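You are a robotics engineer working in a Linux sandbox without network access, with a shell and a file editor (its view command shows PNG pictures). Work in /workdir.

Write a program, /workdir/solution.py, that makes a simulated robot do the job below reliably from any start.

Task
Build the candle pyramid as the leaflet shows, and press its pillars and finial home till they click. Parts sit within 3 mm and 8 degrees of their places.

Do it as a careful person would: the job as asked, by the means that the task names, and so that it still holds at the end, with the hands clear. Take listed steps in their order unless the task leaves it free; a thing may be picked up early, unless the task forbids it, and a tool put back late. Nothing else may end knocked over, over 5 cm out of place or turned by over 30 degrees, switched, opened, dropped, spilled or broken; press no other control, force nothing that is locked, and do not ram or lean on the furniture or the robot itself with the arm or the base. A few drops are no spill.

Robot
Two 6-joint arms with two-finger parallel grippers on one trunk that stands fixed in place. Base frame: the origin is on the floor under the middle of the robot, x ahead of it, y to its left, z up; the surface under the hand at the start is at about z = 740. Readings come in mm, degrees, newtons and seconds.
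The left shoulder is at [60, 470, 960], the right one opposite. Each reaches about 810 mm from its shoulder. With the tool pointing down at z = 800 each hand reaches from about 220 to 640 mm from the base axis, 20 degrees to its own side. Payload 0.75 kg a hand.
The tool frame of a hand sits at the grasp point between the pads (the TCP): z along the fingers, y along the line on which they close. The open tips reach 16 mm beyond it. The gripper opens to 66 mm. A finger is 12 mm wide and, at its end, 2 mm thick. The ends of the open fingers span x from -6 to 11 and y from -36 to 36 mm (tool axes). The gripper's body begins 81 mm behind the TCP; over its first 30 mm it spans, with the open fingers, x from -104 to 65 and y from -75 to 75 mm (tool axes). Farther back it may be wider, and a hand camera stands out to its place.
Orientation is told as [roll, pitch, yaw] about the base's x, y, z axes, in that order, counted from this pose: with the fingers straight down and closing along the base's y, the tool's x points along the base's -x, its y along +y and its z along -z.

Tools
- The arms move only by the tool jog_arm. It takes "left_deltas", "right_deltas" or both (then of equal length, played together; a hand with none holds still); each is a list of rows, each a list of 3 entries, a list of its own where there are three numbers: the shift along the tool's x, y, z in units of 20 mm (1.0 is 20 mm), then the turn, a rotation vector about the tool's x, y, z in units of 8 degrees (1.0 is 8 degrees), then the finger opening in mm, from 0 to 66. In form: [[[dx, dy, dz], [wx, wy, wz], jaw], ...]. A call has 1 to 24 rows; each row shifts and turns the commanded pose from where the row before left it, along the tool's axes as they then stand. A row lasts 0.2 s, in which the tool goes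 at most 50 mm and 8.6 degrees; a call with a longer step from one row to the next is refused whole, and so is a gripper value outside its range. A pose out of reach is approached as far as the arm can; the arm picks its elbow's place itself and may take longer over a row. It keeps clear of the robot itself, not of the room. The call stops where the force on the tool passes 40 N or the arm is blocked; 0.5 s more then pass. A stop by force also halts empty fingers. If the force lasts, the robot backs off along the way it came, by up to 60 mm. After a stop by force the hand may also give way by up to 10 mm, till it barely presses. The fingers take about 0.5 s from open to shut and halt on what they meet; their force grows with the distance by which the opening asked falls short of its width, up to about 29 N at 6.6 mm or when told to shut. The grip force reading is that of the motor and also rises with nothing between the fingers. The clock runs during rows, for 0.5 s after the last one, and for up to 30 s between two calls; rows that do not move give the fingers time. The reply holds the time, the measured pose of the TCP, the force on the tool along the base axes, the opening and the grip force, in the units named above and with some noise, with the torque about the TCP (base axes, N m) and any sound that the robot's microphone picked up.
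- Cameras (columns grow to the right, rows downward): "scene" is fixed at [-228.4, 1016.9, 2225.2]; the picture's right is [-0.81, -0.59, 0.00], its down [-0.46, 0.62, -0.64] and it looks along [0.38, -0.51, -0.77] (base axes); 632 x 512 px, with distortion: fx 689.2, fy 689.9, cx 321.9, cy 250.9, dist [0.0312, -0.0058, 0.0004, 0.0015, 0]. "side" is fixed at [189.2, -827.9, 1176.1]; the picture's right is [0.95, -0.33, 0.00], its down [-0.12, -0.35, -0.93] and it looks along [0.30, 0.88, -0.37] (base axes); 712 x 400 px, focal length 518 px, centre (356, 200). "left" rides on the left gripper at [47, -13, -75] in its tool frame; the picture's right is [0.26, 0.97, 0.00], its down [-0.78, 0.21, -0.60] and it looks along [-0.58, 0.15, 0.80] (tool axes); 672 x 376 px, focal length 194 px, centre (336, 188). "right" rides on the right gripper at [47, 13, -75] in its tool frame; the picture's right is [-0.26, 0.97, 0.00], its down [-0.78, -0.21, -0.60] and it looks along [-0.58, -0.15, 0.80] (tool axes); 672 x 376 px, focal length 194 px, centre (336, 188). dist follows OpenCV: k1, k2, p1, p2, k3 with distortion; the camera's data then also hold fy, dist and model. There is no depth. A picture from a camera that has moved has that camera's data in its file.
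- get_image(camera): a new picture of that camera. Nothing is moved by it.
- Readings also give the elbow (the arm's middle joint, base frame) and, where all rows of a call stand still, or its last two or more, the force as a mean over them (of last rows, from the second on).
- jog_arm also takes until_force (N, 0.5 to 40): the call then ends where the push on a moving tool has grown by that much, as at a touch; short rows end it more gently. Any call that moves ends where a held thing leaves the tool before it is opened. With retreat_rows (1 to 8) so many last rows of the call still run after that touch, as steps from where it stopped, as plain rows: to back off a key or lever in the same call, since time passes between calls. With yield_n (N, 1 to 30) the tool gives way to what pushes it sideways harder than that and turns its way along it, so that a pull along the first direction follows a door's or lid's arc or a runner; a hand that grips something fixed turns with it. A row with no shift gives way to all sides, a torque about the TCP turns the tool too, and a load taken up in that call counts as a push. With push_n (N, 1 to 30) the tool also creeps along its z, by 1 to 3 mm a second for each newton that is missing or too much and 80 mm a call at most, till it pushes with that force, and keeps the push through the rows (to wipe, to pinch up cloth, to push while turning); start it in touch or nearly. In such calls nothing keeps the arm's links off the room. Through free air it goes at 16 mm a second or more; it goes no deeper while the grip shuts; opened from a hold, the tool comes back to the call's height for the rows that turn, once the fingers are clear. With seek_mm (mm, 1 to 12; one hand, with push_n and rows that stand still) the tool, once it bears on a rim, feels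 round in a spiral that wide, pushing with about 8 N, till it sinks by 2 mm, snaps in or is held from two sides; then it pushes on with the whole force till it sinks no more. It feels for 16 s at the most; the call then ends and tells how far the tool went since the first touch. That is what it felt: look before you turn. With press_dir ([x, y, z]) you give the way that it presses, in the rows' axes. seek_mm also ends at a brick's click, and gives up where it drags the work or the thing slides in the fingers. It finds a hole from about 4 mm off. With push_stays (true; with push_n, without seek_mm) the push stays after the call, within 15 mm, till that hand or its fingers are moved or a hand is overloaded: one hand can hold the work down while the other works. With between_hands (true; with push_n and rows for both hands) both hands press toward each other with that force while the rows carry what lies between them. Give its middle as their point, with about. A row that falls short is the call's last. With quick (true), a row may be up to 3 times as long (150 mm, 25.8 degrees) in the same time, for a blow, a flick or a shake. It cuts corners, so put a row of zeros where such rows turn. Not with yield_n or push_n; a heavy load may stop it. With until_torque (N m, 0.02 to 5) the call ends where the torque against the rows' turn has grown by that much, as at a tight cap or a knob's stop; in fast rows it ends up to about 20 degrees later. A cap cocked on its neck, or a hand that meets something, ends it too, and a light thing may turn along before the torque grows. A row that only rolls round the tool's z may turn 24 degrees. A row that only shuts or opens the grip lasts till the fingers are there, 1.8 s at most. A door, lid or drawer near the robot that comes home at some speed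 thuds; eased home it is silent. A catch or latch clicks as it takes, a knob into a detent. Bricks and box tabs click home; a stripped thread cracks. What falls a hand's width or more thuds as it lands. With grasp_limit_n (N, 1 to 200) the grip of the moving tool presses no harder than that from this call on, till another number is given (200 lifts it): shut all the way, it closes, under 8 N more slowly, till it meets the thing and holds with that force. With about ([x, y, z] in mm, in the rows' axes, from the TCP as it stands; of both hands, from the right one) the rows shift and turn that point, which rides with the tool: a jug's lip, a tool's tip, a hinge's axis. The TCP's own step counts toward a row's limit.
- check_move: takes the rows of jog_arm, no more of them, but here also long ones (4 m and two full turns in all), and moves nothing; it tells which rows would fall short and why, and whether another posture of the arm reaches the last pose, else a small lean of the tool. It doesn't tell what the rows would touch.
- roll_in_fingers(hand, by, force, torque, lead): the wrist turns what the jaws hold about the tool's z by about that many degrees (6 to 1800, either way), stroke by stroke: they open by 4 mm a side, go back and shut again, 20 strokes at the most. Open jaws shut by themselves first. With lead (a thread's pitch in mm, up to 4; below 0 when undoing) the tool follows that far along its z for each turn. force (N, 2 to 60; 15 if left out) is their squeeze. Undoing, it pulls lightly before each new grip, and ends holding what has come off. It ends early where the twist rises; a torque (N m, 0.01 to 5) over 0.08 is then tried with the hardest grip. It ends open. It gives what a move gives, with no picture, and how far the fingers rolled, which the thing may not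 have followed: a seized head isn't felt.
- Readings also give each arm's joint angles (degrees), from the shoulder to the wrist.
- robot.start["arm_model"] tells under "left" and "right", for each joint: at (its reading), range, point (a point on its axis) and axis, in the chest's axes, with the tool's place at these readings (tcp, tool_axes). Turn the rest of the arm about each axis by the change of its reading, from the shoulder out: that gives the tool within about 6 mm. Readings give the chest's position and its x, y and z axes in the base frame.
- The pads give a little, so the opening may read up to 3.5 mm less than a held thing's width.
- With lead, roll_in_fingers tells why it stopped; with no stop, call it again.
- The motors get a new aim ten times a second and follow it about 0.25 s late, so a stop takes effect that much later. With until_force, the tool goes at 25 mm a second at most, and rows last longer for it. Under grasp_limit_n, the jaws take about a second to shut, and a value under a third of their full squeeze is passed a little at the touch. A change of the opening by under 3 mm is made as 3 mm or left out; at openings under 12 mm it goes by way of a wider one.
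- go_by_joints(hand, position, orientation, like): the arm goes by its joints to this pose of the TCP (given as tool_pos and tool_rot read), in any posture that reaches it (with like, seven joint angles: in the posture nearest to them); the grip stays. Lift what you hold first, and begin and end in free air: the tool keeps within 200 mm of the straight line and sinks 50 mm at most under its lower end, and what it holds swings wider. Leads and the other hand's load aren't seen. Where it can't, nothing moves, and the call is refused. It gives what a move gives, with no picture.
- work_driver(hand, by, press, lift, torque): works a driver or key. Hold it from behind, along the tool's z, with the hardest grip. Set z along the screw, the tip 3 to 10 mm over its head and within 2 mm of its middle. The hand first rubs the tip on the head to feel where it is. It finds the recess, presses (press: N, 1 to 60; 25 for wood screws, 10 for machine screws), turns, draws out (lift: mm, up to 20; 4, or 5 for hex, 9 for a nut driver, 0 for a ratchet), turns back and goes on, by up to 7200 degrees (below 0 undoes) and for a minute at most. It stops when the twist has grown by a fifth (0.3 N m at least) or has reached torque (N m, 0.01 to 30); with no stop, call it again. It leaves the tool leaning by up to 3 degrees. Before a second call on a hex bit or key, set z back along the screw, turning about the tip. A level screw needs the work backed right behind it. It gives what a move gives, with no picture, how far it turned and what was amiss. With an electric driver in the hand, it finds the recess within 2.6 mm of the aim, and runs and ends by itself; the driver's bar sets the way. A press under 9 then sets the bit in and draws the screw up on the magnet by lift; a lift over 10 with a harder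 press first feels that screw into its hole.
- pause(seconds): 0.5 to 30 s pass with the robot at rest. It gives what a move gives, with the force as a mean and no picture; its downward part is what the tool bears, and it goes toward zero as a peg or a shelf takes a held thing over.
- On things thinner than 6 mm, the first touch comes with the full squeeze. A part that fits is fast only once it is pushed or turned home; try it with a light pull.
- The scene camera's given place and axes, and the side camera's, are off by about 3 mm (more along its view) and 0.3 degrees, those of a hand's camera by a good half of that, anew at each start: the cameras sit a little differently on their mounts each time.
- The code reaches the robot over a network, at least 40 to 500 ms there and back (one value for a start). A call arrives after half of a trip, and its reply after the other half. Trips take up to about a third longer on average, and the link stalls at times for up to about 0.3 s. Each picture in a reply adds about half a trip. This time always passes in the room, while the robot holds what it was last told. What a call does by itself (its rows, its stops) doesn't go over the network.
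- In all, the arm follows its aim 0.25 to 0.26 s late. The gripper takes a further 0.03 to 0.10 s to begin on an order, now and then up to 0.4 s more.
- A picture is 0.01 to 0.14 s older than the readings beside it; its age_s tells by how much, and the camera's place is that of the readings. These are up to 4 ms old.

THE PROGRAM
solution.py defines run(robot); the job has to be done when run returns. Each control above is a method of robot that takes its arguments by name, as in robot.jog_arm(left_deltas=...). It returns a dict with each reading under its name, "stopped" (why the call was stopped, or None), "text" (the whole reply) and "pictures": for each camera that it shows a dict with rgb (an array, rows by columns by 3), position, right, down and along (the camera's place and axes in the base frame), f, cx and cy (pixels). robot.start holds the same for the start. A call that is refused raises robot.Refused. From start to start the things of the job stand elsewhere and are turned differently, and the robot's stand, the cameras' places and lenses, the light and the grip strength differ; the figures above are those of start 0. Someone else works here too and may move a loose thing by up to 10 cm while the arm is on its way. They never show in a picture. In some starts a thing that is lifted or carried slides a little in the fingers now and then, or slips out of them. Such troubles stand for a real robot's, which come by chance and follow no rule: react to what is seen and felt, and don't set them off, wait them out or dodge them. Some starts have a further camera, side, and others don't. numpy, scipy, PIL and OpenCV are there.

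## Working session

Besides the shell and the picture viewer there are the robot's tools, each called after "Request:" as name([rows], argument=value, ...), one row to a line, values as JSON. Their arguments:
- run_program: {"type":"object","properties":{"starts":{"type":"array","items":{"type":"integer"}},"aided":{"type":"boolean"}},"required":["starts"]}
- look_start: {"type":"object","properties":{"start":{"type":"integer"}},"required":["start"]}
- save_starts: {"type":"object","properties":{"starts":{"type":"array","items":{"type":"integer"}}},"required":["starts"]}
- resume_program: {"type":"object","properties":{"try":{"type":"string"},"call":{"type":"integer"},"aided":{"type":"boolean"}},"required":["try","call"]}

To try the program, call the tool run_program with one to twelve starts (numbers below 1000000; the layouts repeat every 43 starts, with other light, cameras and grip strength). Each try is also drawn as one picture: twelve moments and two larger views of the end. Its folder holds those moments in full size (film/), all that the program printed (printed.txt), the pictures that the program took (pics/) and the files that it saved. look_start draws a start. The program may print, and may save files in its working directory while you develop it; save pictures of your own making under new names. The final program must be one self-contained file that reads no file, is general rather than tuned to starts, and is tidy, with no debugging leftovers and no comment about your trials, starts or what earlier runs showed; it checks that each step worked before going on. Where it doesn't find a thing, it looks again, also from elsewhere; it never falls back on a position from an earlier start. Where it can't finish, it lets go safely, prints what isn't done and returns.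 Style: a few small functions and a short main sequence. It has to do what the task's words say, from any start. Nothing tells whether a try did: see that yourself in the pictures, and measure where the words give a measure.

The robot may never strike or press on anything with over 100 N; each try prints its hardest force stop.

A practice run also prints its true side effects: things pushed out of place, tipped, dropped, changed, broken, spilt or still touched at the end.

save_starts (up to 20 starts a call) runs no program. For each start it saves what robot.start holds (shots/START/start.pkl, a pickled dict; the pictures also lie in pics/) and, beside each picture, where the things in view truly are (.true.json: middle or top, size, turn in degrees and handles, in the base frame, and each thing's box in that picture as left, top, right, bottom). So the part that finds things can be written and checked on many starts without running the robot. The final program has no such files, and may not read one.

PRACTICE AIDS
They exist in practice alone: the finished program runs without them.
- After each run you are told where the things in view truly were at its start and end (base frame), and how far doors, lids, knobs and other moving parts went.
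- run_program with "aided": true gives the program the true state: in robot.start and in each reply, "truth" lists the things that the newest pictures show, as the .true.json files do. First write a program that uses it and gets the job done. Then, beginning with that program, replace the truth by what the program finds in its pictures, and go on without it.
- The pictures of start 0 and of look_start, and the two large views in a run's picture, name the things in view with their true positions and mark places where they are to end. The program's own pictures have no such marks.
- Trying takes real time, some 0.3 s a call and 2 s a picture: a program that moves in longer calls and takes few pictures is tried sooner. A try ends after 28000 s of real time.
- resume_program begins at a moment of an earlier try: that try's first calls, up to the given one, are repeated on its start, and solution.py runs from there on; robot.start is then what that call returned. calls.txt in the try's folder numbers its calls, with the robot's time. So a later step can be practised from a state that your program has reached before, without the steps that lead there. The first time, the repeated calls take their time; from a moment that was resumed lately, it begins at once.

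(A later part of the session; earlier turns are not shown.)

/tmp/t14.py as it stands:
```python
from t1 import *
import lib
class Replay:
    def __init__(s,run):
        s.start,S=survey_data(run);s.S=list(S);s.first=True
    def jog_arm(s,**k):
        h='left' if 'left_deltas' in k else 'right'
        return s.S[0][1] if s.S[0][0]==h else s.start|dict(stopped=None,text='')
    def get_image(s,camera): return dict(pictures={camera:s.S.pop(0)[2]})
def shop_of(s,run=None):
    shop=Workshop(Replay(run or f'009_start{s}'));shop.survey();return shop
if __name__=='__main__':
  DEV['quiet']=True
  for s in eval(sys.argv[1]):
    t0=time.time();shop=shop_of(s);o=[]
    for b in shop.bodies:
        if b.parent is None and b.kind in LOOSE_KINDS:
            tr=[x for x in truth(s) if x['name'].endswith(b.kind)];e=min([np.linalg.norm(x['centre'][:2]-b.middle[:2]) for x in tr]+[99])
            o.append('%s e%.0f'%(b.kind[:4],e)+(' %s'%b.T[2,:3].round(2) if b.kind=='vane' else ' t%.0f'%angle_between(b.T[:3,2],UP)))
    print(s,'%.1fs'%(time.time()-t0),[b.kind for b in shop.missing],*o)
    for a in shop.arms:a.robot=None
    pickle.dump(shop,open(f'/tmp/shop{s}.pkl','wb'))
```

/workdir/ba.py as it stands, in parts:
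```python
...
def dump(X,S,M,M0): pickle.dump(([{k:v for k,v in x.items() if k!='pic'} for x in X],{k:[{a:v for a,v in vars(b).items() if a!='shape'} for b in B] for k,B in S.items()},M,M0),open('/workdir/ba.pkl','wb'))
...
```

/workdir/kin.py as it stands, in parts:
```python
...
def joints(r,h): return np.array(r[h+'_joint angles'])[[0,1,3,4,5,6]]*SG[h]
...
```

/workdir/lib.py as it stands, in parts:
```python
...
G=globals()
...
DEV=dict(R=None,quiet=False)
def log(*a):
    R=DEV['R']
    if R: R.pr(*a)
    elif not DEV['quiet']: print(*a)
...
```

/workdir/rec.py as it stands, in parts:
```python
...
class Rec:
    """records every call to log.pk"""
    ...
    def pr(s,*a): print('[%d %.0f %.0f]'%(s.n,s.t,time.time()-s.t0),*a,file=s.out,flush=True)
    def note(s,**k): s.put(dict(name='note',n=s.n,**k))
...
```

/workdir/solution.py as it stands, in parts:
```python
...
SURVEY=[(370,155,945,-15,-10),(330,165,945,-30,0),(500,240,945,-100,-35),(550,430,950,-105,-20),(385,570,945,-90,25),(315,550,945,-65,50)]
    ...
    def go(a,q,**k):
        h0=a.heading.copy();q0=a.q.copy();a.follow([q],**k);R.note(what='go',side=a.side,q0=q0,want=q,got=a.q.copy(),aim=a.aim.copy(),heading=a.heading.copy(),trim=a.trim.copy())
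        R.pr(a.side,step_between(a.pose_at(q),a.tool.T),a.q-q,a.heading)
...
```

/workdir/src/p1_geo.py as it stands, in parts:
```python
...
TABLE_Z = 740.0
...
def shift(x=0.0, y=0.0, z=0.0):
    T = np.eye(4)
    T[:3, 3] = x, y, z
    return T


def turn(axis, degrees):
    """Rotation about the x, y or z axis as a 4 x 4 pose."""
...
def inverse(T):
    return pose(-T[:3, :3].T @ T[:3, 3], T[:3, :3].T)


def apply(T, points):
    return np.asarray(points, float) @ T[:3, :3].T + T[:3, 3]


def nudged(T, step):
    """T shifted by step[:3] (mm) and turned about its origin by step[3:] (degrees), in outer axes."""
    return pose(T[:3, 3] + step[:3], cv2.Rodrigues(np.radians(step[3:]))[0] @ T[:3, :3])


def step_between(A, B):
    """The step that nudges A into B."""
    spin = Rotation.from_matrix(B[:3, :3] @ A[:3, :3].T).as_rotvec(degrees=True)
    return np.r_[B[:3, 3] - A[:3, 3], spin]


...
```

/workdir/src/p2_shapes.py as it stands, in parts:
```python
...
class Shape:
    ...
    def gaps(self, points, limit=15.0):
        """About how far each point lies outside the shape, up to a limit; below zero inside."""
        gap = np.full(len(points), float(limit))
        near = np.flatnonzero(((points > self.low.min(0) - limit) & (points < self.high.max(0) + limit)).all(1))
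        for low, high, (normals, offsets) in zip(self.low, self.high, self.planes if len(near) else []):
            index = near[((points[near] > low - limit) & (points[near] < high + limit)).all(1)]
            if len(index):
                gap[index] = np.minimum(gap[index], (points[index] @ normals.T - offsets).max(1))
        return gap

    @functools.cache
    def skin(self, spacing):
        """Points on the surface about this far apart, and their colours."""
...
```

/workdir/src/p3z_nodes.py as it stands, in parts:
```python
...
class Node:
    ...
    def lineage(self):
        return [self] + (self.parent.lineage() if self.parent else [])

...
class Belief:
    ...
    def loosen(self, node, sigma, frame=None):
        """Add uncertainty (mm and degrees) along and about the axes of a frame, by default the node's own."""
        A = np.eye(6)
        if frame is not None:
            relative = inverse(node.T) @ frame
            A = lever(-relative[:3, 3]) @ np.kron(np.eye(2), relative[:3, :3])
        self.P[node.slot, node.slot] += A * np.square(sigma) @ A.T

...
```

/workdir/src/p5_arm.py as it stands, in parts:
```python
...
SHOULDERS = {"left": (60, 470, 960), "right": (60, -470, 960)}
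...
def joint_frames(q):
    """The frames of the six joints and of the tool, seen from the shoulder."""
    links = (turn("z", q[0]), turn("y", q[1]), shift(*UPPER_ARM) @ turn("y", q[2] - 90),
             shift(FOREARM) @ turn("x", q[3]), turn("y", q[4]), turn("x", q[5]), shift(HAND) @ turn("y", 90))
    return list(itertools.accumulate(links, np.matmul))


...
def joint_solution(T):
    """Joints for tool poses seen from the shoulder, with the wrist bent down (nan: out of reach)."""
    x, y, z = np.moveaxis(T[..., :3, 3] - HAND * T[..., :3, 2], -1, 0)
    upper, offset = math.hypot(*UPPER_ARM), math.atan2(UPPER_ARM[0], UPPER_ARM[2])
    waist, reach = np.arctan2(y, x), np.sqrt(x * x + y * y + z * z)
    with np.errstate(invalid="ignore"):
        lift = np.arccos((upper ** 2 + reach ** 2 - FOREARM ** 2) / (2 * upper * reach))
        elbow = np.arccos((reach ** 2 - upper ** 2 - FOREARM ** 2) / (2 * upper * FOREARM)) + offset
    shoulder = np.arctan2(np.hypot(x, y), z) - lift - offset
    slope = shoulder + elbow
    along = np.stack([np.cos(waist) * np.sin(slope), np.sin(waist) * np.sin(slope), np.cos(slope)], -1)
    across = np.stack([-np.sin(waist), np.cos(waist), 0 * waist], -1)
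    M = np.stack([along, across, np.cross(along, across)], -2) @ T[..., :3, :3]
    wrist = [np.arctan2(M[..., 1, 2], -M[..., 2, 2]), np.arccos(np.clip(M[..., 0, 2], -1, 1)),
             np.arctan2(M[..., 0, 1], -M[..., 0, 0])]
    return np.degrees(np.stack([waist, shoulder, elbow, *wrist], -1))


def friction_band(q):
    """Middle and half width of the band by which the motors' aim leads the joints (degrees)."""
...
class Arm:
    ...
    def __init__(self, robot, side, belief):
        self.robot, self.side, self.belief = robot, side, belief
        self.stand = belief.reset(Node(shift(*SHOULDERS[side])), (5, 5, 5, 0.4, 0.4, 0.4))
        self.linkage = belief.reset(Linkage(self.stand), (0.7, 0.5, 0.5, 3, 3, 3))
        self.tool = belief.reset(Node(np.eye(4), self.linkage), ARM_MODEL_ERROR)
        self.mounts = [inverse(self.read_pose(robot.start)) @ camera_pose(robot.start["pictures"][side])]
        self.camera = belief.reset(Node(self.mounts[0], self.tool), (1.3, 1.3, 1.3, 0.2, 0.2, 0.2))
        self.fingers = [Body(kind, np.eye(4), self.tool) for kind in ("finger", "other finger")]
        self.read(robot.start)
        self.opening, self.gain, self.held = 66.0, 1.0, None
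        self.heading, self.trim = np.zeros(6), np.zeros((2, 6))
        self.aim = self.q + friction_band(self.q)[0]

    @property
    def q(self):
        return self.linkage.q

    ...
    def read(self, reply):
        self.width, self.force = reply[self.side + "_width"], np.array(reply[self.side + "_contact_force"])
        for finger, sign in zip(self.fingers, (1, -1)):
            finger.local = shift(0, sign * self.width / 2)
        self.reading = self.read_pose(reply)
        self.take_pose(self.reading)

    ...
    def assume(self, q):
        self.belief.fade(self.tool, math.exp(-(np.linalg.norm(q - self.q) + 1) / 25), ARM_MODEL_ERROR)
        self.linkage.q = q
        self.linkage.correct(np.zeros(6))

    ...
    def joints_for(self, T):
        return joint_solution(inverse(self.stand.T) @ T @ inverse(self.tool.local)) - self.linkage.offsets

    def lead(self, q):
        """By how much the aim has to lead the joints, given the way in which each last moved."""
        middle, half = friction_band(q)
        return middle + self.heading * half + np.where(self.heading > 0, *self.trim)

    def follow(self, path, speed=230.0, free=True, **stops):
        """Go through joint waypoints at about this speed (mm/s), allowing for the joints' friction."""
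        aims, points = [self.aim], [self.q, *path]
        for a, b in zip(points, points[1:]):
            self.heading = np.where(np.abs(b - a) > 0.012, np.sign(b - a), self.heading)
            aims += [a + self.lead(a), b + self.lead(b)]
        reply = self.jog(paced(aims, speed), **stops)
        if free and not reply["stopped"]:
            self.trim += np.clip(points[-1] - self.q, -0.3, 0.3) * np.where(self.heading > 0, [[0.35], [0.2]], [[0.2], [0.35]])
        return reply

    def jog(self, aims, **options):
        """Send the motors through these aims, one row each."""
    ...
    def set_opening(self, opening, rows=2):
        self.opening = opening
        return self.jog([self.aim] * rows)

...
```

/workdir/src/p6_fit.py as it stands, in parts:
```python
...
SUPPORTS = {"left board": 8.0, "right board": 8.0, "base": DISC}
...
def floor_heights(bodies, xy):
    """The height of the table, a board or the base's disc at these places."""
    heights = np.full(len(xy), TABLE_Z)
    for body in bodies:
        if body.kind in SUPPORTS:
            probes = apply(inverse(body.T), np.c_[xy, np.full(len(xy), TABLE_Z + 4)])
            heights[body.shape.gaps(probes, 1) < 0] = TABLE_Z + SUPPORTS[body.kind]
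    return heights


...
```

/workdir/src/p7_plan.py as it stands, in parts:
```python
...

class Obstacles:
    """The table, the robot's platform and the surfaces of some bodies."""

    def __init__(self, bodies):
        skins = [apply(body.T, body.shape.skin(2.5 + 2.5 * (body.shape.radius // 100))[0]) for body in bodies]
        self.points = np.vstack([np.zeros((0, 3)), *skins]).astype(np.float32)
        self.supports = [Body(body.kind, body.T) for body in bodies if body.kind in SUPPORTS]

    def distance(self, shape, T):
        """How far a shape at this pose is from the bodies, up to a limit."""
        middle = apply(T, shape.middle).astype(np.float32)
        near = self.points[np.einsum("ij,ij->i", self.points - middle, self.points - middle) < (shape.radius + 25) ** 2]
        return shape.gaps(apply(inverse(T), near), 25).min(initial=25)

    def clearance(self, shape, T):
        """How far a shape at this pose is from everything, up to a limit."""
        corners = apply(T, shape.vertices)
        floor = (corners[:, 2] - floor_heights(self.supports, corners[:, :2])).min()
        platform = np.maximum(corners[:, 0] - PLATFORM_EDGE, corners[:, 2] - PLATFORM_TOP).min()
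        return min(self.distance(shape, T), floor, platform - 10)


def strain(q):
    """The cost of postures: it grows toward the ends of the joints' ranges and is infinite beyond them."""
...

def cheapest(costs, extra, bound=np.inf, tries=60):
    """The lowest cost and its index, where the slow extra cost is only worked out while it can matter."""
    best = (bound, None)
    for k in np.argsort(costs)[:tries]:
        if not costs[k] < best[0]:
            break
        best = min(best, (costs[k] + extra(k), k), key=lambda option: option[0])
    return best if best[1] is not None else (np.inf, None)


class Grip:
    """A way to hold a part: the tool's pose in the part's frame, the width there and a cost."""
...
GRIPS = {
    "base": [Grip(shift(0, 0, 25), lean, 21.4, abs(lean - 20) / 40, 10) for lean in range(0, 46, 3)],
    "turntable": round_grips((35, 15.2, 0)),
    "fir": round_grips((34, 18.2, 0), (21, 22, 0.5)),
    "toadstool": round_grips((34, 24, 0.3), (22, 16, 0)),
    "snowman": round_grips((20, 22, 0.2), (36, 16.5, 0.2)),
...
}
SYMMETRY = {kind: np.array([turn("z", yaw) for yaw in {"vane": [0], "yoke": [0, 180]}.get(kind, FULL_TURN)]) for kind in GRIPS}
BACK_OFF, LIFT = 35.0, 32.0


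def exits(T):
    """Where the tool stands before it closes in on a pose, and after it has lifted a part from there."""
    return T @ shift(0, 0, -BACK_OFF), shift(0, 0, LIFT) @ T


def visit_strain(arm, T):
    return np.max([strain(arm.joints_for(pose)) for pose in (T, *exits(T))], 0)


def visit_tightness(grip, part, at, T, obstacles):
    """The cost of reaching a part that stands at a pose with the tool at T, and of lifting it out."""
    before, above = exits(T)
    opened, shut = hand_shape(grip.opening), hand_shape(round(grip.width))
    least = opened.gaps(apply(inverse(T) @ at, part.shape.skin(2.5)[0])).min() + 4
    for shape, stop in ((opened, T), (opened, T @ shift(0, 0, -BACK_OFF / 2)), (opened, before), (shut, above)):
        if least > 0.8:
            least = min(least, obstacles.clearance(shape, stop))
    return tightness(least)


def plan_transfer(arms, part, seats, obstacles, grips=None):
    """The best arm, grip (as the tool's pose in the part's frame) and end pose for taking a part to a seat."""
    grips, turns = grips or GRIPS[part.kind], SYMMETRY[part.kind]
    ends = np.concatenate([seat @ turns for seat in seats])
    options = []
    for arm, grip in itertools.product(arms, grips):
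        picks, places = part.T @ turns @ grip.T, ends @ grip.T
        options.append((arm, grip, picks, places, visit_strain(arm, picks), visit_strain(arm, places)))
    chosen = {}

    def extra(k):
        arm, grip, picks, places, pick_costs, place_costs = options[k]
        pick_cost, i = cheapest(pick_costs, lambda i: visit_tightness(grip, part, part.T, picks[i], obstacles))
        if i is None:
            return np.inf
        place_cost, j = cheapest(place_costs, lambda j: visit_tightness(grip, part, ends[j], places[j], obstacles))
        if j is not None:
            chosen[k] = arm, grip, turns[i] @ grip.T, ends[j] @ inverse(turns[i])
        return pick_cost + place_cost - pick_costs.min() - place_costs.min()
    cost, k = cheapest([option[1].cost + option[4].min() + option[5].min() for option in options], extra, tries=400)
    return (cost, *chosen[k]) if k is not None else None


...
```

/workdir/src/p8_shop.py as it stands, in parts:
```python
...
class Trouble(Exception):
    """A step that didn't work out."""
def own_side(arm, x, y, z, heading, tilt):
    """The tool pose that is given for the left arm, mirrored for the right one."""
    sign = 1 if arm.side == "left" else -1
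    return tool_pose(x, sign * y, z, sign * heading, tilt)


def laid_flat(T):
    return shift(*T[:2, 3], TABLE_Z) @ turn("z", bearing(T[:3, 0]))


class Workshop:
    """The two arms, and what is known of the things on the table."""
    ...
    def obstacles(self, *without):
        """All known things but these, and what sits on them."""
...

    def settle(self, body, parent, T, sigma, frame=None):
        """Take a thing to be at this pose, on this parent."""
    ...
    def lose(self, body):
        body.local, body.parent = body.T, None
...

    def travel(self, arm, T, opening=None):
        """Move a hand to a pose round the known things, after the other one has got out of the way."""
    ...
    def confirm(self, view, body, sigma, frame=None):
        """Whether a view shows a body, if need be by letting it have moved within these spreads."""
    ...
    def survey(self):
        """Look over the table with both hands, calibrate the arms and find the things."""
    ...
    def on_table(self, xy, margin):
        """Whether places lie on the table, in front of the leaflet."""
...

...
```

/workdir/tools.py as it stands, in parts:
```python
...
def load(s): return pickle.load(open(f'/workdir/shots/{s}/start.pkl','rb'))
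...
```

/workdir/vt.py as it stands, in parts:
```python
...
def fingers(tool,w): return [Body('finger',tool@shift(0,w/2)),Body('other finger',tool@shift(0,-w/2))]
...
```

```bash
cd /workdir; cat > src/p9_skills.py <<'E'
# ---------------------------------------------------------------- picking and placing

ENTRY = {"base": 0, "turntable": 13, "fir": 9, "toadstool": 9, "snowman": 9, "candle": 14, "pillar": 13, "yoke": 11.5,
         "spindle": 22, "hub": 16, "vane": 14, "finial": 9}
NUDGE = (5, 5, 2, 8, 8, 8)
IN_HAND = (0.8, 0.3, 0.8, 1.2, 2.5, 1.2)
SLIP = (4, 0.4, 6, 3, 12, 3)


def slide(arm, T, speed=120.0, **options):
    """Move the tool along a straight line."""
    step = step_between(arm.tool.T, T)
    shares = np.linspace(0, 1, 2 + int(np.linalg.norm(step[:3]) / 15))[1:]
    path = [arm.joints_for(nudged(arm.tool.T, share * step)) for share in shares]
    if not np.isfinite(path).all():
        raise Trouble("out of reach")
    reply = arm.follow(path, speed, **options)
    dev_slide(arm, T, path)  #dev
    return reply


def pick(shop, arm, part, grip, hold):
    """Close in on a part under the camera's eye, grip it and lift it."""
    shop.travel(arm, exits(part.T @ hold)[0], grip.opening)
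    for distance in (16, 0):
        view = shop.look(arm)
        log("  pick", part.kind, view.scores.get(part), step_between(arm.tool.T, part.T @ hold))  #dev
        if not shop.confirm(view, part, NUDGE, shift(*part.middle)):
            shop.lose(part)
            slide(arm, arm.tool.T @ shift(0, 0, distance - 16))
            raise Trouble("it isn't where it was")
        slide(arm, part.T @ hold @ shift(0, 0, -distance))
    log("  close", step_between(np.eye(4), inverse(arm.tool.T) @ part.T @ hold))  #dev
    arm.set_opening(0)
    log("  width", arm.width, grip.width)  #dev
    if abs(arm.width + 1 - grip.width) > 3.5:
        arm.set_opening(grip.opening)
        slide(arm, exits(arm.tool.T)[0])
        raise Trouble("the grip missed")
    pads = arm.tool.T @ shift(0, 0, grip.depth)
    aside = (inverse(arm.tool.T) @ part.T @ hold @ shift(0, 0, grip.depth))[1, 3]
    shop.settle(part, arm.tool, shift(*-aside * pads[:3, 1]) @ part.T, IN_HAND, pads)
    arm.held, arm.pads = part, shift(0, 0, grip.depth)
    slide(arm, shift(0, 0, LIFT if part.kind != "base" else 12) @ arm.tool.T, 90, free=False)


def watch(shop, arm):
    """Look at the held part, and follow it if it has slid in the fingers."""
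    part, pads = arm.held, arm.tool.T @ arm.pads
    shop.belief.loosen(part, np.multiply(IN_HAND, 0.2), pads)
    before = part.local
    view = shop.look(arm)
    if arm.width < 1.5 or not shop.confirm(view, part, SLIP, pads):
        arm.held = None
        shop.lose(part)
        raise Trouble("it slipped out of the fingers")
    log("  held", view.scores.get(part), step_between(before @ shift(*part.shape.middle), part.local @ shift(*part.shape.middle)), arm.width)  #dev
    return view


def put(shop, arm, part, parent, seat, opening):
    """Bring the held part over its seat, lower it in and let go."""
    def target(height):
        return shift(0, 0, height) @ (parent.T if parent else np.eye(4)) @ seat

    def tool_at(height):
        return target(height) @ inverse(part.local)

    def miss():
        return step_between(target(0), part.T)
    entry = ENTRY[part.kind]
    shop.travel(arm, tool_at(entry + 22))
    watch(shop, arm)
    log("  hover", miss())  #dev
    for height in (9, 4, 2.5, 1.5):
        slide(arm, tool_at(entry + height), 80)
        log("  aimed", miss())  #dev
        watch(shop, arm)
        log("  hover", miss())  #dev
        if height < 5 and np.linalg.norm(miss()[:2]) < 0.4:
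            break
    slide(arm, tool_at(-5), 40, free=False)
    log("  down", miss(), arm.force)  #dev
    watch(shop, arm)
    log("  seen", miss())  #dev
    down = (-arm.tool.T[2, :3]).tolist()
    if miss()[2] > 0.6 * entry > 0:
        reply = arm.jog([arm.aim] * 2, push_n=8, seek_mm=4, press_dir=down)
        arm.resync()
        log("  sought", miss(), arm.force)  #dev
        watch(shop, arm)
        log("  seen", miss())  #dev
    if part.kind in ("pillar", "finial"):
        reply = arm.jog([arm.aim] * 12, push_n=28, press_dir=down)
        arm.resync()
        log("  pushed", miss(), arm.force)  #dev
        watch(shop, arm)
        log("  seen", miss())  #dev
    T = part.T
    arm.set_opening(opening)
    log("  opened", step_between(T @ inverse(part.local), arm.tool.T))  #dev
    arm.held = None
    shop.settle(part, parent, T if parent else laid_flat(T), (0.7, 0.7, 1, 2, 2, 2) if parent else np.multiply(FLAT, 0.3))
    for link in parent.lineage() if parent else []:
        shop.belief.loosen(link, (0.5, 0.5, 0, 0, 0, 0.5) if link.kind == "base" else (0.2, 0.2, 0.1, 0.3, 0.3, 3))
    slide(arm, exits(arm.tool.T)[0])
    view = shop.look(arm)
    shop.confirm(view, part, NUDGE, shift(*part.middle))
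    log("PUT", part.kind, view.scores.get(part), miss(), "base", step_between(np.eye(4), shop.one("base").T)[[0, 1, 5]])  #dev


def transfer(shop, part, parent, seats):
    """Take a part to the best of some seats, which are given in the parent's frame."""
    frame = parent.T if parent else np.eye(4)
    plan = plan_transfer(shop.arms, part, [frame @ seat for seat in seats], shop.obstacles(part))
    if plan is None:
        raise Trouble("no grip that would do")
    cost, arm, grip, hold, end = plan
    log("PLAN", part.kind, arm.side, round(cost, 2), "grip", inverse(grip.T @ shift(0, 0, grip.depth))[:3, 3], grip.T[:3, 2], grip.depth, "q", arm.joints_for(part.T @ hold).round(), arm.joints_for(end @ hold).round())  #dev
    pick(shop, arm, part, grip, hold)
    watch(shop, arm)
    put(shop, arm, part, parent, inverse(frame) @ end, grip.opening)


def base_spots(shop):
    """Poses for the base that both arms reach well, and that are clear of the other things."""
    xy = np.mgrid[330:600:6, -120:140:6].reshape(2, -1).T
    xy = xy[shop.on_table(xy, 102)]
    cost = sum((np.maximum(np.linalg.norm(xy - SHOULDERS[side][:2], axis=1) - easy, 0) / 50) ** 2
               for side, easy in (("left", 520), ("right", 560)))
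    for body in shop.bodies:
        if body.kind != "base":
            gap = np.linalg.norm(xy[:, None] - apply(body.T, body.shape.skin(8)[0])[:, :2], axis=2).min(1) - 98
            cost += np.where(gap < 8, 100, 0 if body.kind in SUPPORTS else np.maximum(60 - gap, 0) / 20)
    return [shift(*xy[cost.argmin()], TABLE_Z) @ turn("z", yaw) for yaw in (-45, -33, -57)]


def free_seats(shop, parent, seats):
    taken = [body.local[:2, 3] for body in shop.things if body.parent is parent]
    return [seat for seat in seats if all(np.linalg.norm(seat[:2, 3] - at) > 8 for at in taken)]


def build(shop):
    base, turntable, spindle, hub = (shop.one(kind) for kind in ("base", "turntable", "spindle", "hub"))
    steps = [(base, None, base_spots(shop)), (turntable, base, [shift(0, 0, DISC)])]
    steps += [(shop.one(kind), turntable, [shift(0, 0, PLATE) @ at]) for kind, at in zip(("fir", "toadstool", "snowman"), FIGURE_SOCKETS)]
    steps += [(candle, base, [shift(*at, DISC) for at in CUPS]) for candle in shop.all("candle")]
    steps += [(pillar, base, [shift(*at, DISC) for at in PILLAR_SOCKETS]) for pillar in shop.all("pillar")]
    steps += [(shop.one("yoke"), base, [shift(0, 0, 130.7)]), (spindle, turntable, [shift(0, 0, PLATE)]), (hub, spindle, [shift(0, 0, 121.7)])]
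    steps += [(vane, hub, [shift(0, 0, 19) @ slot for slot in SLOTS]) for vane in shop.all("vane")[::-1]]
    steps += [(shop.one("finial"), hub, [shift(0, 0, 19)])]
    for k, (part, parent, seats) in enumerate(steps):
        if dev_step(shop, k):  #dev
            continue  #dev
        for attempt in range(2):
            try:
                transfer(shop, part, parent, free_seats(shop, parent, seats) if len(seats) > 3 else seats)
                break
            except Trouble as trouble:
                log("TROUBLE", part.kind, trouble)  #dev
                for arm in shop.arms:
                    if arm.held:
                        return
                if part in shop.missing:
                    break
E
python3 - <<'E'
s=open('/workdir/src/p7_plan.py').read()
s=s.replace('''    "base": [Grip(shift(0, 0, 25), lean, 21.4, abs(lean - 20) / 40, 10) for lean in range(0, 46, 3)],
''','''    "base": [Grip(shift(0, 0, 26) @ turn("z", yaw), lean, 21.4, abs(lean - 20) / 40, 11)
             for yaw in range(0, 180, 12) for lean in range(10, 46, 5)],
''').replace('{"vane": [0], "yoke": [0, 180]}','{"vane": [0], "yoke": [0, 180], "base": [0, 180]}')
open('/workdir/src/p7_plan.py','w').write(s)
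s=open('/workdir/src/p5_arm.py').read()
s=s.replace('''                self.aim = self.q + friction_band(self.q)[0]
                break
        return reply
''','''                self.resync()
                break
        return reply

    def resync(self):
        """After a call that has moved the motors' aim by itself: take it to lie at the joints."""
        self.aim, self.astray = self.q + friction_band(self.q)[0], True
''')
s=s.replace('''        if free and not reply["stopped"]:
            self.trim +=''','''        if free and not reply["stopped"] and self.astray:
            log("  astray", self.q - points[-1])  #dev
            self.aim, self.astray = self.aim + self.q - points[-1], False
        elif free and not reply["stopped"]:
            self.trim +=''')
s=s.replace('''        self.aim = self.q + friction_band(self.q)[0]

    @property''','''        self.aim, self.astray = self.q + friction_band(self.q)[0], False

    @property''')
open('/workdir/src/p5_arm.py','w').write(s)
E
cat >> lib.py <<'E'
import pickle
def dev_slide(arm,T,path):
    R=DEV['R']
    if R: R.note(what='go',side=arm.side,want=path[-1],got=arm.q.copy(),aim=arm.aim.copy(),heading=arm.heading.copy(),trim=arm.trim.copy(),err=step_between(T,arm.tool.T),held=arm.held and arm.held.kind)
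def dev_step(shop,k):
    R=DEV['R']
    if k<DEV.get('first',0) or k>DEV.get('last',99) or k in DEV.get('skip',()): return True
    log('STEP',k)
    if R:
        for a in shop.arms:a.robot=None
        pickle.dump((shop,k,R.n),open(f'ck{k}.pkl','wb'))
        for a in shop.arms:a.robot=R
E
cat > /tmp/mock.py <<'E'
from t14 import *
class Mock:
    """kinematic robot: follows its command exactly"""
    def __init__(s,shop):
        s.shop=shop;s.cmd={a.side:joint_frames(a.aim)[-1] for a in shop.arms};s.t=0;s.calls=0;s.w=66;s.want=20
    def jog_arm(s,**k):
        a=[a for a in s.shop.arms if a.side+'_deltas' in k][0];h=a.side
        for d,w,o in k[h+'_deltas']:
            assert np.linalg.norm(d)<=2.5 and np.linalg.norm(w)*8<=8.6,(d,w)
            s.cmd[h]=s.cmd[h]@nudged(np.eye(4),np.r_[np.array(d)*20,np.array(w)*8]);s.t+=.2
        s.t+=.8;s.calls+=1;q=joint_solution(s.cmd[h]);q=q-a.lead(q);T=shift(*SHOULDERS[h])@joint_frames(q)[-1]
        return {h+'_tool_pos':T[:3,3],h+'_tool_rot':Rotation.from_matrix(T[:3,:3]*[-1,1,-1]).as_euler('xyz',degrees=True),h+'_width':o if o else s.want-1,h+'_contact_force':[0,0,0],'stopped':None,'text':''}
class V: scores={}
def mockshop(s):
    shop=pickle.load(open(f'/tmp/shop{s}.pkl','rb'));M=Mock(shop)
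    for a in shop.arms:
        a.robot=M;a.assume(a.joints_for(own_side(a,*SURVEY[-1])));a.aim=a.q+a.lead(a.q);M.cmd[a.side]=joint_frames(a.aim)[-1];a.trim*=0
    def look(arm): M.t+=.7;return V()
    shop.look=look
    return shop,M
_pick=lib.pick
def pk(shop,arm,part,grip,hold): arm.robot.want=grip.width;return _pick(shop,arm,part,grip,hold)
lib.G['pick']=pk
if __name__=='__main__':
    keep=sys.argv[2].split(',')
    def lg(*a):
        if a[0] in keep: print('%.1f'%(time.time()-t0),*a)
    lib.G['log']=lg
    for s in eval(sys.argv[1]):
        shop,M=mockshop(s);t0=time.time();build(shop);print('==',s,'cpu %.0f sim %.0f calls %d'%(time.time()-t0,M.t,M.calls),shop.one('base').T[:2,3])
E
cd /tmp; export OMP_NUM_THREADS=1 OPENBLAS_NUM_THREADS=1; python3 mock.py "(7,)" PLAN,TROUBLE
```

```text
3.5 PLAN base left 1.05 grip [ 4.51  0.   25.61] [-0.14  0.1  -0.98] 11 q [-43.  49.  69.   8.  54. -39.] [-53.  39.  89.  -3.  43.  19.]Traceback (most recent call last):
  File "/tmp/mock.py", line 30, in <module>
    shop,M=mockshop(s);t0=time.time();build(shop);print('==',s,'cpu %.0f sim %.0f calls %d'%(time.time()-t0,M.t,M.calls),shop.one('base').T[:2,3])
                                      ~~~~~^^^^^^
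  File "/workdir/src/p9_skills.py", line 157, in build
    transfer(shop, part, parent, free_seats(shop, parent, seats) if len(seats) > 3 else seats)
    ~~~~~~~~^^^^^^^^^^^^^^^^^^^^^^^^^^^^^^^^^^^^^^^^^^^^^^^^^^^^^^^^^^^^^^^^^^^^^^^^^^^^^^^^^^
  File "/workdir/src/p9_skills.py", line 120, in transfer
    pick(shop, arm, part, grip, hold)
    ~~~~^^^^^^^^^^^^^^^^^^^^^^^^^^^^^
  File "/tmp/mock.py", line 22, in pk
    def pk(shop,arm,part,grip,hold): arm.robot.want=grip.width;return _pick(shop,arm,part,grip,hold)
                                                                      ~~~~~^^^^^^^^^^^^^^^^^^^^^^^^^
  File "/workdir/src/p9_skills.py", line 24, in pick
    shop.travel(arm, exits(part.T @ hold)[0], grip.opening)
    ~~~~~~~~~~~^^^^^^^^^^^^^^^^^^^^^^^^^^^^^^^^^^^^^^^^^^^^
  File "/workdir/src/p8_shop.py", line 76, in travel
    self.go(arm, T)
    ~~~~~~~^^^^^^^^
  File "/workdir/src/p8_shop.py", line 83, in go
    stopped = arm.follow(path)["stopped"]
              ~~~~~~~~~~^^^^^^
  File "/workdir/src/p5_arm.py", line 132, in follow
    if free and not reply["stopped"] and self.astray:
                                         ^^^^^^^^^^^
AttributeError: 'Arm' object has no attribute 'astray'
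```

```bash
cd /tmp; export OMP_NUM_THREADS=1 OPENBLAS_NUM_THREADS=1; sed -i 's/a.robot=M;/a.robot=M;a.astray=False;/' mock.py; python3 mock.py "(7,)" PLAN,TROUBLE
```

```text
3.1 PLAN base left 1.05 grip [ 4.51  0.   25.61] [-0.14  0.1  -0.98] 11 q [-43.  49.  69.   8.  54. -39.] [-53.  39.  89.  -3.  43.  19.]
5.5 PLAN turntable right 0.74 grip [ 9.65  0.   33.64] [ 0.28  0.   -0.96] 12 q [ 61.  26. 112. -27.  37.  84.] [62. 51. 61. -3. 51.  4.]
6.7 PLAN fir right 0.78 grip [15.96  0.   30.02] [ 0.47  0.   -0.88] 12 q [ 58.  22. 123. -38.  47. 132.] [ 61.  47.  68.   7.  37. -18.]
12.0 PLAN toadstool right 0.95 grip [13.83  0.   31.06] [ 0.41  0.   -0.91] 7 q [  17.   25.  117.   38.   37. -107.] [ 65.  41.  80. -16.  37.  32.]
16.1 PLAN snowman right 0.99 grip [14.64  0.   32.89] [ 0.41  0.   -0.91] 12 q [ 42.  49.  69. -29.  63. 101.] [58. 45. 69. -2. 40.  0.]
18.4 PLAN candle right 0.36 grip [24.41  0.   45.91] [ 0.47  0.   -0.88] 12 q [ 36.  40.  83.  27.  36. -58.] [56. 55. 52. -1. 44. -2.]
20.4 PLAN candle right 0.47 grip [17.79  0.   48.86] [ 0.34  0.   -0.94] 12 q [ 41.  35.  90. -16.  37.  37.] [ 66.  37.  86.   2.  37. -10.]
22.4 PLAN candle right 0.53 grip [14.33  0.   49.99] [ 0.28  0.   -0.96] 12 q [ 30.  30.  98.   5.  35. -18.] [56. 37. 83. -1. 42. -2.]
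23.1 PLAN candle right 0.69 grip [27.56  0.   44.1 ] [ 0.53  0.   -0.85] 12 q [ 38.  30. 105. -48.  42. 104.] [ 64.  54.  56.   6.  38. -14.]
24.1 PLAN pillar right 0.13 grip [48.36  0.   90.94] [ 0.47  0.   -0.88] 7 q [ 36.  45.  65.   4.  42. -11.] [54. 38. 74.  1. 38. -5.]
24.9 PLAN pillar right 0.18 grip [48.36  0.   90.94] [ 0.47  0.   -0.88] 7 q [ 33.  35.  83. -16.  36.  29.] [ 66.  40.  71.   3.  40. -10.]
26.0 PLAN yoke left 0.84 grip [-21.56   0.     7.02] [ 0.07  0.   -1.  ] 10 q [-14.  34.  99.   2.  43. -15.] [-56.  28.  84.   3.  65. -23.]
32.3 PLAN spindle right 1.53 grip [ 27.03   0.   127.16] [ 0.21  0.   -0.98] 12 q [21. 34. 74. -2. 61.  8.] [61. 48. 43. -2. 76.  3.]
40.2 PLAN hub left 1.26 grip [-0.77  0.   10.97] [-0.07  0.   -1.  ] 12 q [-32.  21. 125.   1.  38.  -1.] [-54.  37.  64.   1.  84.  -6.]
43.4 PLAN vane left 1.64 grip [-11.78   0.     6.8 ] [ 0.41 -0.   -0.91] 8 q [ 13.  51.  67. -25.  70. -67.] [-60.  36.  67.  25.  84.  73.]
46.8 PLAN vane left 1.63 grip [-12.94   0.     4.2 ] [ 0.59 -0.   -0.81] 8 q [ 18.  47.  80. -36.  71. -54.] [-43.  35.  73. -36.  79. -76.]
49.6 PLAN vane left 1.85 grip [-10.11   0.     9.1 ] [ 0.21 -0.   -0.98] 8 q [ 10.  33. 100. -15.  51. -69.] [-55.  37.  63.   6.  92.  23.]
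51.8 PLAN vane left 1.85 grip [-10.11   0.     9.1 ] [ 0.21 -0.   -0.98] 8 q [ 12.  26. 112. -16.  46. -66.] [-53.  36.  63.  -6.  91. -34.]
53.7 PLAN vane left 2.2 grip [-11.01   0.     7.99] [ 0.31 -0.   -0.95] 8 q [ 17.  22. 122. -25.  45. -53.] [-57.  27.  80.  14.  60. 136.]
55.0 TROUBLE vane no grip that would do
55.4 TROUBLE vane no grip that would do
64.7 PLAN finial left 4.4 grip [24.15  0.   21.75] [ 0.74  0.   -0.67] 12 q [-35.  36. 115. 121.  18.  43.] [-68.  15. 107.  62.  41. -92.]
== 7 cpu 67 sim 545 calls 233 [360.    60.01]
```

```bash
cd /workdir; python3 - <<'E'
s=open('src/p7_plan.py').read()
s=s.replace('''def cheapest(costs, extra, bound=np.inf, tries=60):
    """The lowest cost and its index, where the slow extra cost is only worked out while it can matter."""
    best = (bound, None)
    for k in np.argsort(costs)[:tries]:
        if not costs[k] < best[0]:
            break
        best = min(best, (costs[k] + extra(k), k), key=lambda option: option[0])
    return best if best[1] is not None else (np.inf, None)
''','''def cheapest(costs, extra, tries):
    """A low cost and its index. The slow extra cost is worked out for the likeliest options only."""
    best = (np.inf, None)
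    for tried, k in enumerate(np.argsort(costs)):
        if not costs[k] < best[0] - 0.2 or (tried >= tries and best[1] is not None):
            break
        best = min(best, (costs[k] + extra(k), k), key=lambda option: option[0])
    return best
''')
s=s.replace("picks[i], obstacles))","picks[i], obstacles), 6)").replace("places[j], obstacles))","places[j], obstacles), 6)").replace("extra, tries=400)","extra, 24)")
s=s.replace("part.shape.skin(2.5)[0])).min() + 4","coarse_skin(part.shape))).min() + 4")
s=s.replace("skins = [apply(body.T, body.shape.skin(2.5 + 2.5 * (body.shape.radius // 100))[0]) for body in bodies]","skins = [apply(body.T, coarse_skin(body.shape)) for body in bodies]")
s=s.replace('''class Obstacles:''','''def coarse_skin(shape):
    return shape.skin(2.5 + 2.5 * (shape.radius // 100))[0]


class Obstacles:''')
s=s.replace('''        middle = apply(T, shape.middle).astype(np.float32)
        near = self.points[np.einsum("ij,ij->i", self.points - middle, self.points - middle) < (shape.radius + 25) ** 2]
        return shape.gaps(apply(inverse(T), near), 25).min(initial=25)
''','''        local = (T[:3, :3].T.astype(np.float32) @ self.points).T - (T[:3, 3] @ T[:3, :3]).astype(np.float32)
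        return shape.gaps(local, 22).min(initial=22)
''').replace("*skins]).astype(np.float32)","*skins]).T.astype(np.float32, order=\"C\")")
open('src/p7_plan.py','w').write(s)
s=open('src/p2_shapes.py').read()
a=s.index('        gap = np.full(len(points), float(limit))');b=s.index('        return gap\n')
s=s[:a]+'''        def within(xyz, low, high):
            inner = (xyz > (low - limit)[:, None]) & (xyz < (high + limit)[:, None])
            return np.flatnonzero(inner[0] & inner[1] & inner[2])
        gap = np.full(len(points), float(limit))
        near = within(points.T, self.low.min(0), self.high.max(0))
        xyz = np.ascontiguousarray(points.T[:, near])
        for low, high, (normals, offsets) in zip(self.low, self.high, self.planes if len(near) else []):
            index = within(xyz, low, high)
            gap[near[index]] = np.minimum(gap[near[index]], (normals @ xyz[:, index] - offsets[:, None]).max(0))
'''+s[b:]
open('src/p2_shapes.py','w').write(s)
E
cd /tmp; export OMP_NUM_THREADS=1 OPENBLAS_NUM_THREADS=1; python3 -m cProfile -s cumtime mock.py "(7,)" PLAN,TROUBLE | cut -c1-150 | head -50
```

```text
1.1 PLAN base left 1.05 grip [ 4.51  0.   25.61] [-0.14  0.1  -0.98] 11 q [-43.  49.  69.   8.  54. -39.] [-53.  39.  89.  -3.  43.  19.]
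2.0 PLAN turntable right 0.74 grip [ 9.65  0.   33.64] [ 0.28  0.   -0.96] 12 q [ 46.  26. 111.  22.  38. -88.] [62. 51. 61. -3. 51.  4.]
2.7 PLAN fir right 0.79 grip [13.83  0.   31.06] [ 0.41  0.   -0.91] 12 q [ 56.  18. 129. -41.  37. 119.] [ 56.  46.  68.   8.  42. -23.]
3.8 PLAN toadstool right 0.93 grip [15.96  0.   30.02] [ 0.47  0.   -0.88] 12 q [  15.   25.  118.   44.   39. -114.] [64. 47. 68. -7. 36.  9.]
5.3 PLAN snowman right 1.19 grip [16.9   0.   31.79] [ 0.47  0.   -0.88] 12 q [ 43.  49.  69. -33.  63. 104.] [ 69.  41.  80. -30.  40.  59.]
6.4 PLAN candle right 0.36 grip [24.41  0.   45.91] [ 0.47  0.   -0.88] 12 q [ 36.  40.  83.  27.  36. -58.] [56. 55. 52. -1. 44. -2.]
7.0 PLAN candle right 0.47 grip [17.79  0.   48.86] [ 0.34  0.   -0.94] 12 q [ 41.  35.  90. -16.  37.  37.] [ 66.  37.  86.   2.  37. -10.]
7.6 PLAN candle right 0.54 grip [14.33  0.   49.99] [ 0.28  0.   -0.96] 12 q [ 34.  31.  97. -11.  36.  27.] [56. 37. 83. -1. 42. -2.]
8.1 PLAN candle right 0.69 grip [27.56  0.   44.1 ] [ 0.53  0.   -0.85] 12 q [ 38.  30. 105. -48.  42. 104.] [ 64.  54.  56.   6.  38. -14.]
8.7 PLAN pillar right 0.13 grip [48.36  0.   90.94] [ 0.47  0.   -0.88] 7 q [ 36.  45.  65.   4.  42. -11.] [54. 38. 74.  1. 38. -5.]
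9.2 PLAN pillar right 0.22 grip [48.36  0.   90.94] [ 0.47  0.   -0.88] 12 q [ 33.  34.  83. -16.  36.  29.] [ 66.  39.  72.   3.  40. -10.]
9.8 PLAN yoke left 0.84 grip [-21.56   0.     7.02] [ 0.07  0.   -1.  ] 10 q [-14.  34.  99.   2.  43. -15.] [-56.  28.  84.   3.  65. -23.]
11.5 PLAN spindle right 1.56 grip [ 35.83   0.   124.96] [ 0.28  0.   -0.96] 12 q [ 19.  31.  79.   2.  54. -11.] [62. 44. 52. -3. 67.  3.]
13.3 TROUBLE spindle no free way
== 7 cpu 13 sim 318 calls 142 [360.    60.01]
         11688938 function calls (11662930 primitive calls) in 14.186 seconds

   Ordered by: cumulative time

   ncalls  tottime  percall  cumtime  percall filename:lineno(function)
    394/1    0.003    0.000   14.186   14.186 {built-in method builtins.exec}
        1    0.000    0.000   14.186   14.186 mock.py:1(<module>)
        1    0.000    0.000   13.349   13.349 p9_skills.py:143(build)
       13    0.005    0.000   12.829    0.987 p9_skills.py:112(transfer)
     7978    0.059    0.000    7.642    0.001 p7_plan.py:31(clearance)
       13    0.026    0.002    6.950    0.535 p7_plan.py:126(plan_transfer)
    32385    1.754    0.000    6.539    0.000 p2_shapes.py:74(gaps)
       26    0.000    0.000    5.418    0.208 p8_shop.py:69(travel)
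       29    0.001    0.000    5.418    0.187 p8_shop.py:78(go)
       29    0.003    0.000    5.200    0.179 p7_plan.py:176(plan_path)
     7978    0.118    0.000    5.050    0.001 p6_fit.py:100(floor_heights)
      111    0.012    0.000    4.983    0.045 p7_plan.py:157(path_slack)
30932/26044    0.010    0.000    4.488    0.000 {built-in method builtins.min}
     3004    0.002    0.000    4.485    0.001 p7_plan.py:164(clearance)
     7892    0.012    0.000    4.479    0.001 p7_plan.py:165(<genexpr>)
       13    0.001    0.000    4.009    0.308 p9_skills.py:61(put)
   286306    2.836    0.000    4.001    0.000 p2_shapes.py:76(within)
   237/13    0.005    0.000    3.653    0.281 p7_plan.py:54(cheapest)
      118    0.001    0.000    3.651    0.031 p7_plan.py:136(extra)
      996    0.014    0.000    3.637    0.004 p7_plan.py:115(visit_tightness)
     5832    0.025    0.000    3.257    0.001 p7_plan.py:111(visit_strain)
    19117    0.138    0.000    2.719    0.000 p5_arm.py:117(joints_for)
     7978    0.437    0.000    2.453    0.000 p7_plan.py:26(distance)
    19401    0.854    0.000    2.364    0.000 p5_arm.py:26(joint_solution)
      414    0.001    0.000    1.861    0.004 p7_plan.py:141(<lambda>)
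       13    0.000    0.000    1.785    0.137 mock.py:22(pk)
       13    0.001    0.000    1.785    0.137 p9_skills.py:22(pick)
      582    0.001    0.000    1.779    0.003 p7_plan.py:138(<lambda>)
   286306    0.316    0.000    1.136    0.000 numeric.py:680(flatnonzero)
       56    0.007    0.000    1.107    0.020 __init__.py:1(<module>)
```

```bash
cd /workdir; python3 - <<'E'
s=open('src/p6_fit.py').read()
s=s.replace('''            probes = apply(inverse(body.T), np.c_[xy, np.full(len(xy), TABLE_Z + 4)])
            heights[body.shape.gaps(probes, 1) < 0] = TABLE_Z + SUPPORTS[body.kind]
''','''            T, (normals, offsets) = body.T, body.shape.planes[0]
            over = ((xy - T[:2, 3]) @ T[:2, :2] @ normals[2:, :2].T < offsets[2:]).all(1)
            heights[over] = TABLE_Z + SUPPORTS[body.kind]
''')
open('src/p6_fit.py','w').write(s)
s=open('src/p7_plan.py').read()
s=s.replace('''BACK_OFF, LIFT = 35.0, 32.0


def exits(T):''','''ENTRY = {"base": 0, "turntable": 13, "fir": 9, "toadstool": 9, "snowman": 9, "candle": 14, "pillar": 13, "yoke": 11.5,
         "spindle": 102, "hub": 16, "vane": 14, "finial": 9}
BACK_OFF, LIFT, HOVER = 35.0, 32.0, 20.0


def exits(T, lift=LIFT):''').replace("shift(0, 0, LIFT) @ T","shift(0, 0, lift) @ T")
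s=s.replace('''def visit_strain(arm, T):
    return np.max([strain(arm.joints_for(pose)) for pose in (T, *exits(T))], 0)''','''def visit_strain(arm, T, lift):
    return strain(arm.joints_for(np.array([T, *exits(T, lift)]))).max(0)''')
s=s.replace("visit_strain(arm, picks), visit_strain(arm, places)))","visit_strain(arm, picks, LIFT),\n                        visit_strain(arm, places, ENTRY[part.kind] + HOVER)))")
open('src/p7_plan.py','w').write(s)
s=open('src/p9_skills.py').read()
a=s.index('ENTRY = ');b=s.index('NUDGE =');s=s[:a]+s[b:]
s=s.replace("tool_at(entry + 22)","tool_at(entry + HOVER)")
s=s.replace('''    slide(arm, tool_at(-5), 40, free=False)
''','''    if part.kind == "spindle":
        for height in (80, 30, 23):
            slide(arm, tool_at(height), 60, free=False)
            log("  aimed", miss())  #dev
            watch(shop, arm)
            log("  hover", miss())  #dev
            if miss()[2] > height + 10:
                reply = arm.jog([arm.aim] * 2, push_n=8, seek_mm=4, press_dir=(-arm.tool.T[2, :3]).tolist())
                arm.resync()
                log("  sought", miss(), arm.force)  #dev
        entry = 20
    slide(arm, tool_at(-5), 40, free=False)
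''')
open('src/p9_skills.py','w').write(s)
E
cat > solution.py <<'E'
import sys; sys.path.insert(0,'/workdir')
from lib import *
from rec import Rec
import traceback
def run(robot):
    R=DEV['R']=Rec(robot);start=int(os.getcwd().split('start')[-1])
    keep={7:(0,1,2,3,4),11:(0,1,2,3,4),5:(0,5,6,7,8),21:(0,5,6,7,8)}.get(start,(0,1,9,10,11,12,13,14,20))
    DEV['skip']=[k for k in range(21) if k not in keep]
    try:
        shop=Workshop(R);shop.survey();build(shop)
    except Exception: R.pr(traceback.format_exc())
    print('ok',R.t)
E
cd /tmp; export OMP_NUM_THREADS=1 OPENBLAS_NUM_THREADS=1; python3 mock.py "(7,22,37)" TROUBLE | cut -c1-150 | head -50
```

```text
7.6 TROUBLE vane no grip that would do
7.7 TROUBLE vane no grip that would do
== 7 cpu 9 sim 549 calls 236 [360.    60.01]
5.5 TROUBLE vane no grip that would do
5.6 TROUBLE vane no grip that would do
5.7 TROUBLE vane no grip that would do
5.8 TROUBLE vane no grip that would do
5.9 TROUBLE vane no grip that would do
6.0 TROUBLE vane no grip that would do
== 22 cpu 8 sim 487 calls 210 [467.98  23.97]
5.1 TROUBLE vane no grip that would do
5.2 TROUBLE vane no grip that would do
8.4 TROUBLE finial no grip that would do
9.4 TROUBLE finial no grip that would do
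== 37 cpu 9 sim 514 calls 220 [419.97   6.03]
```

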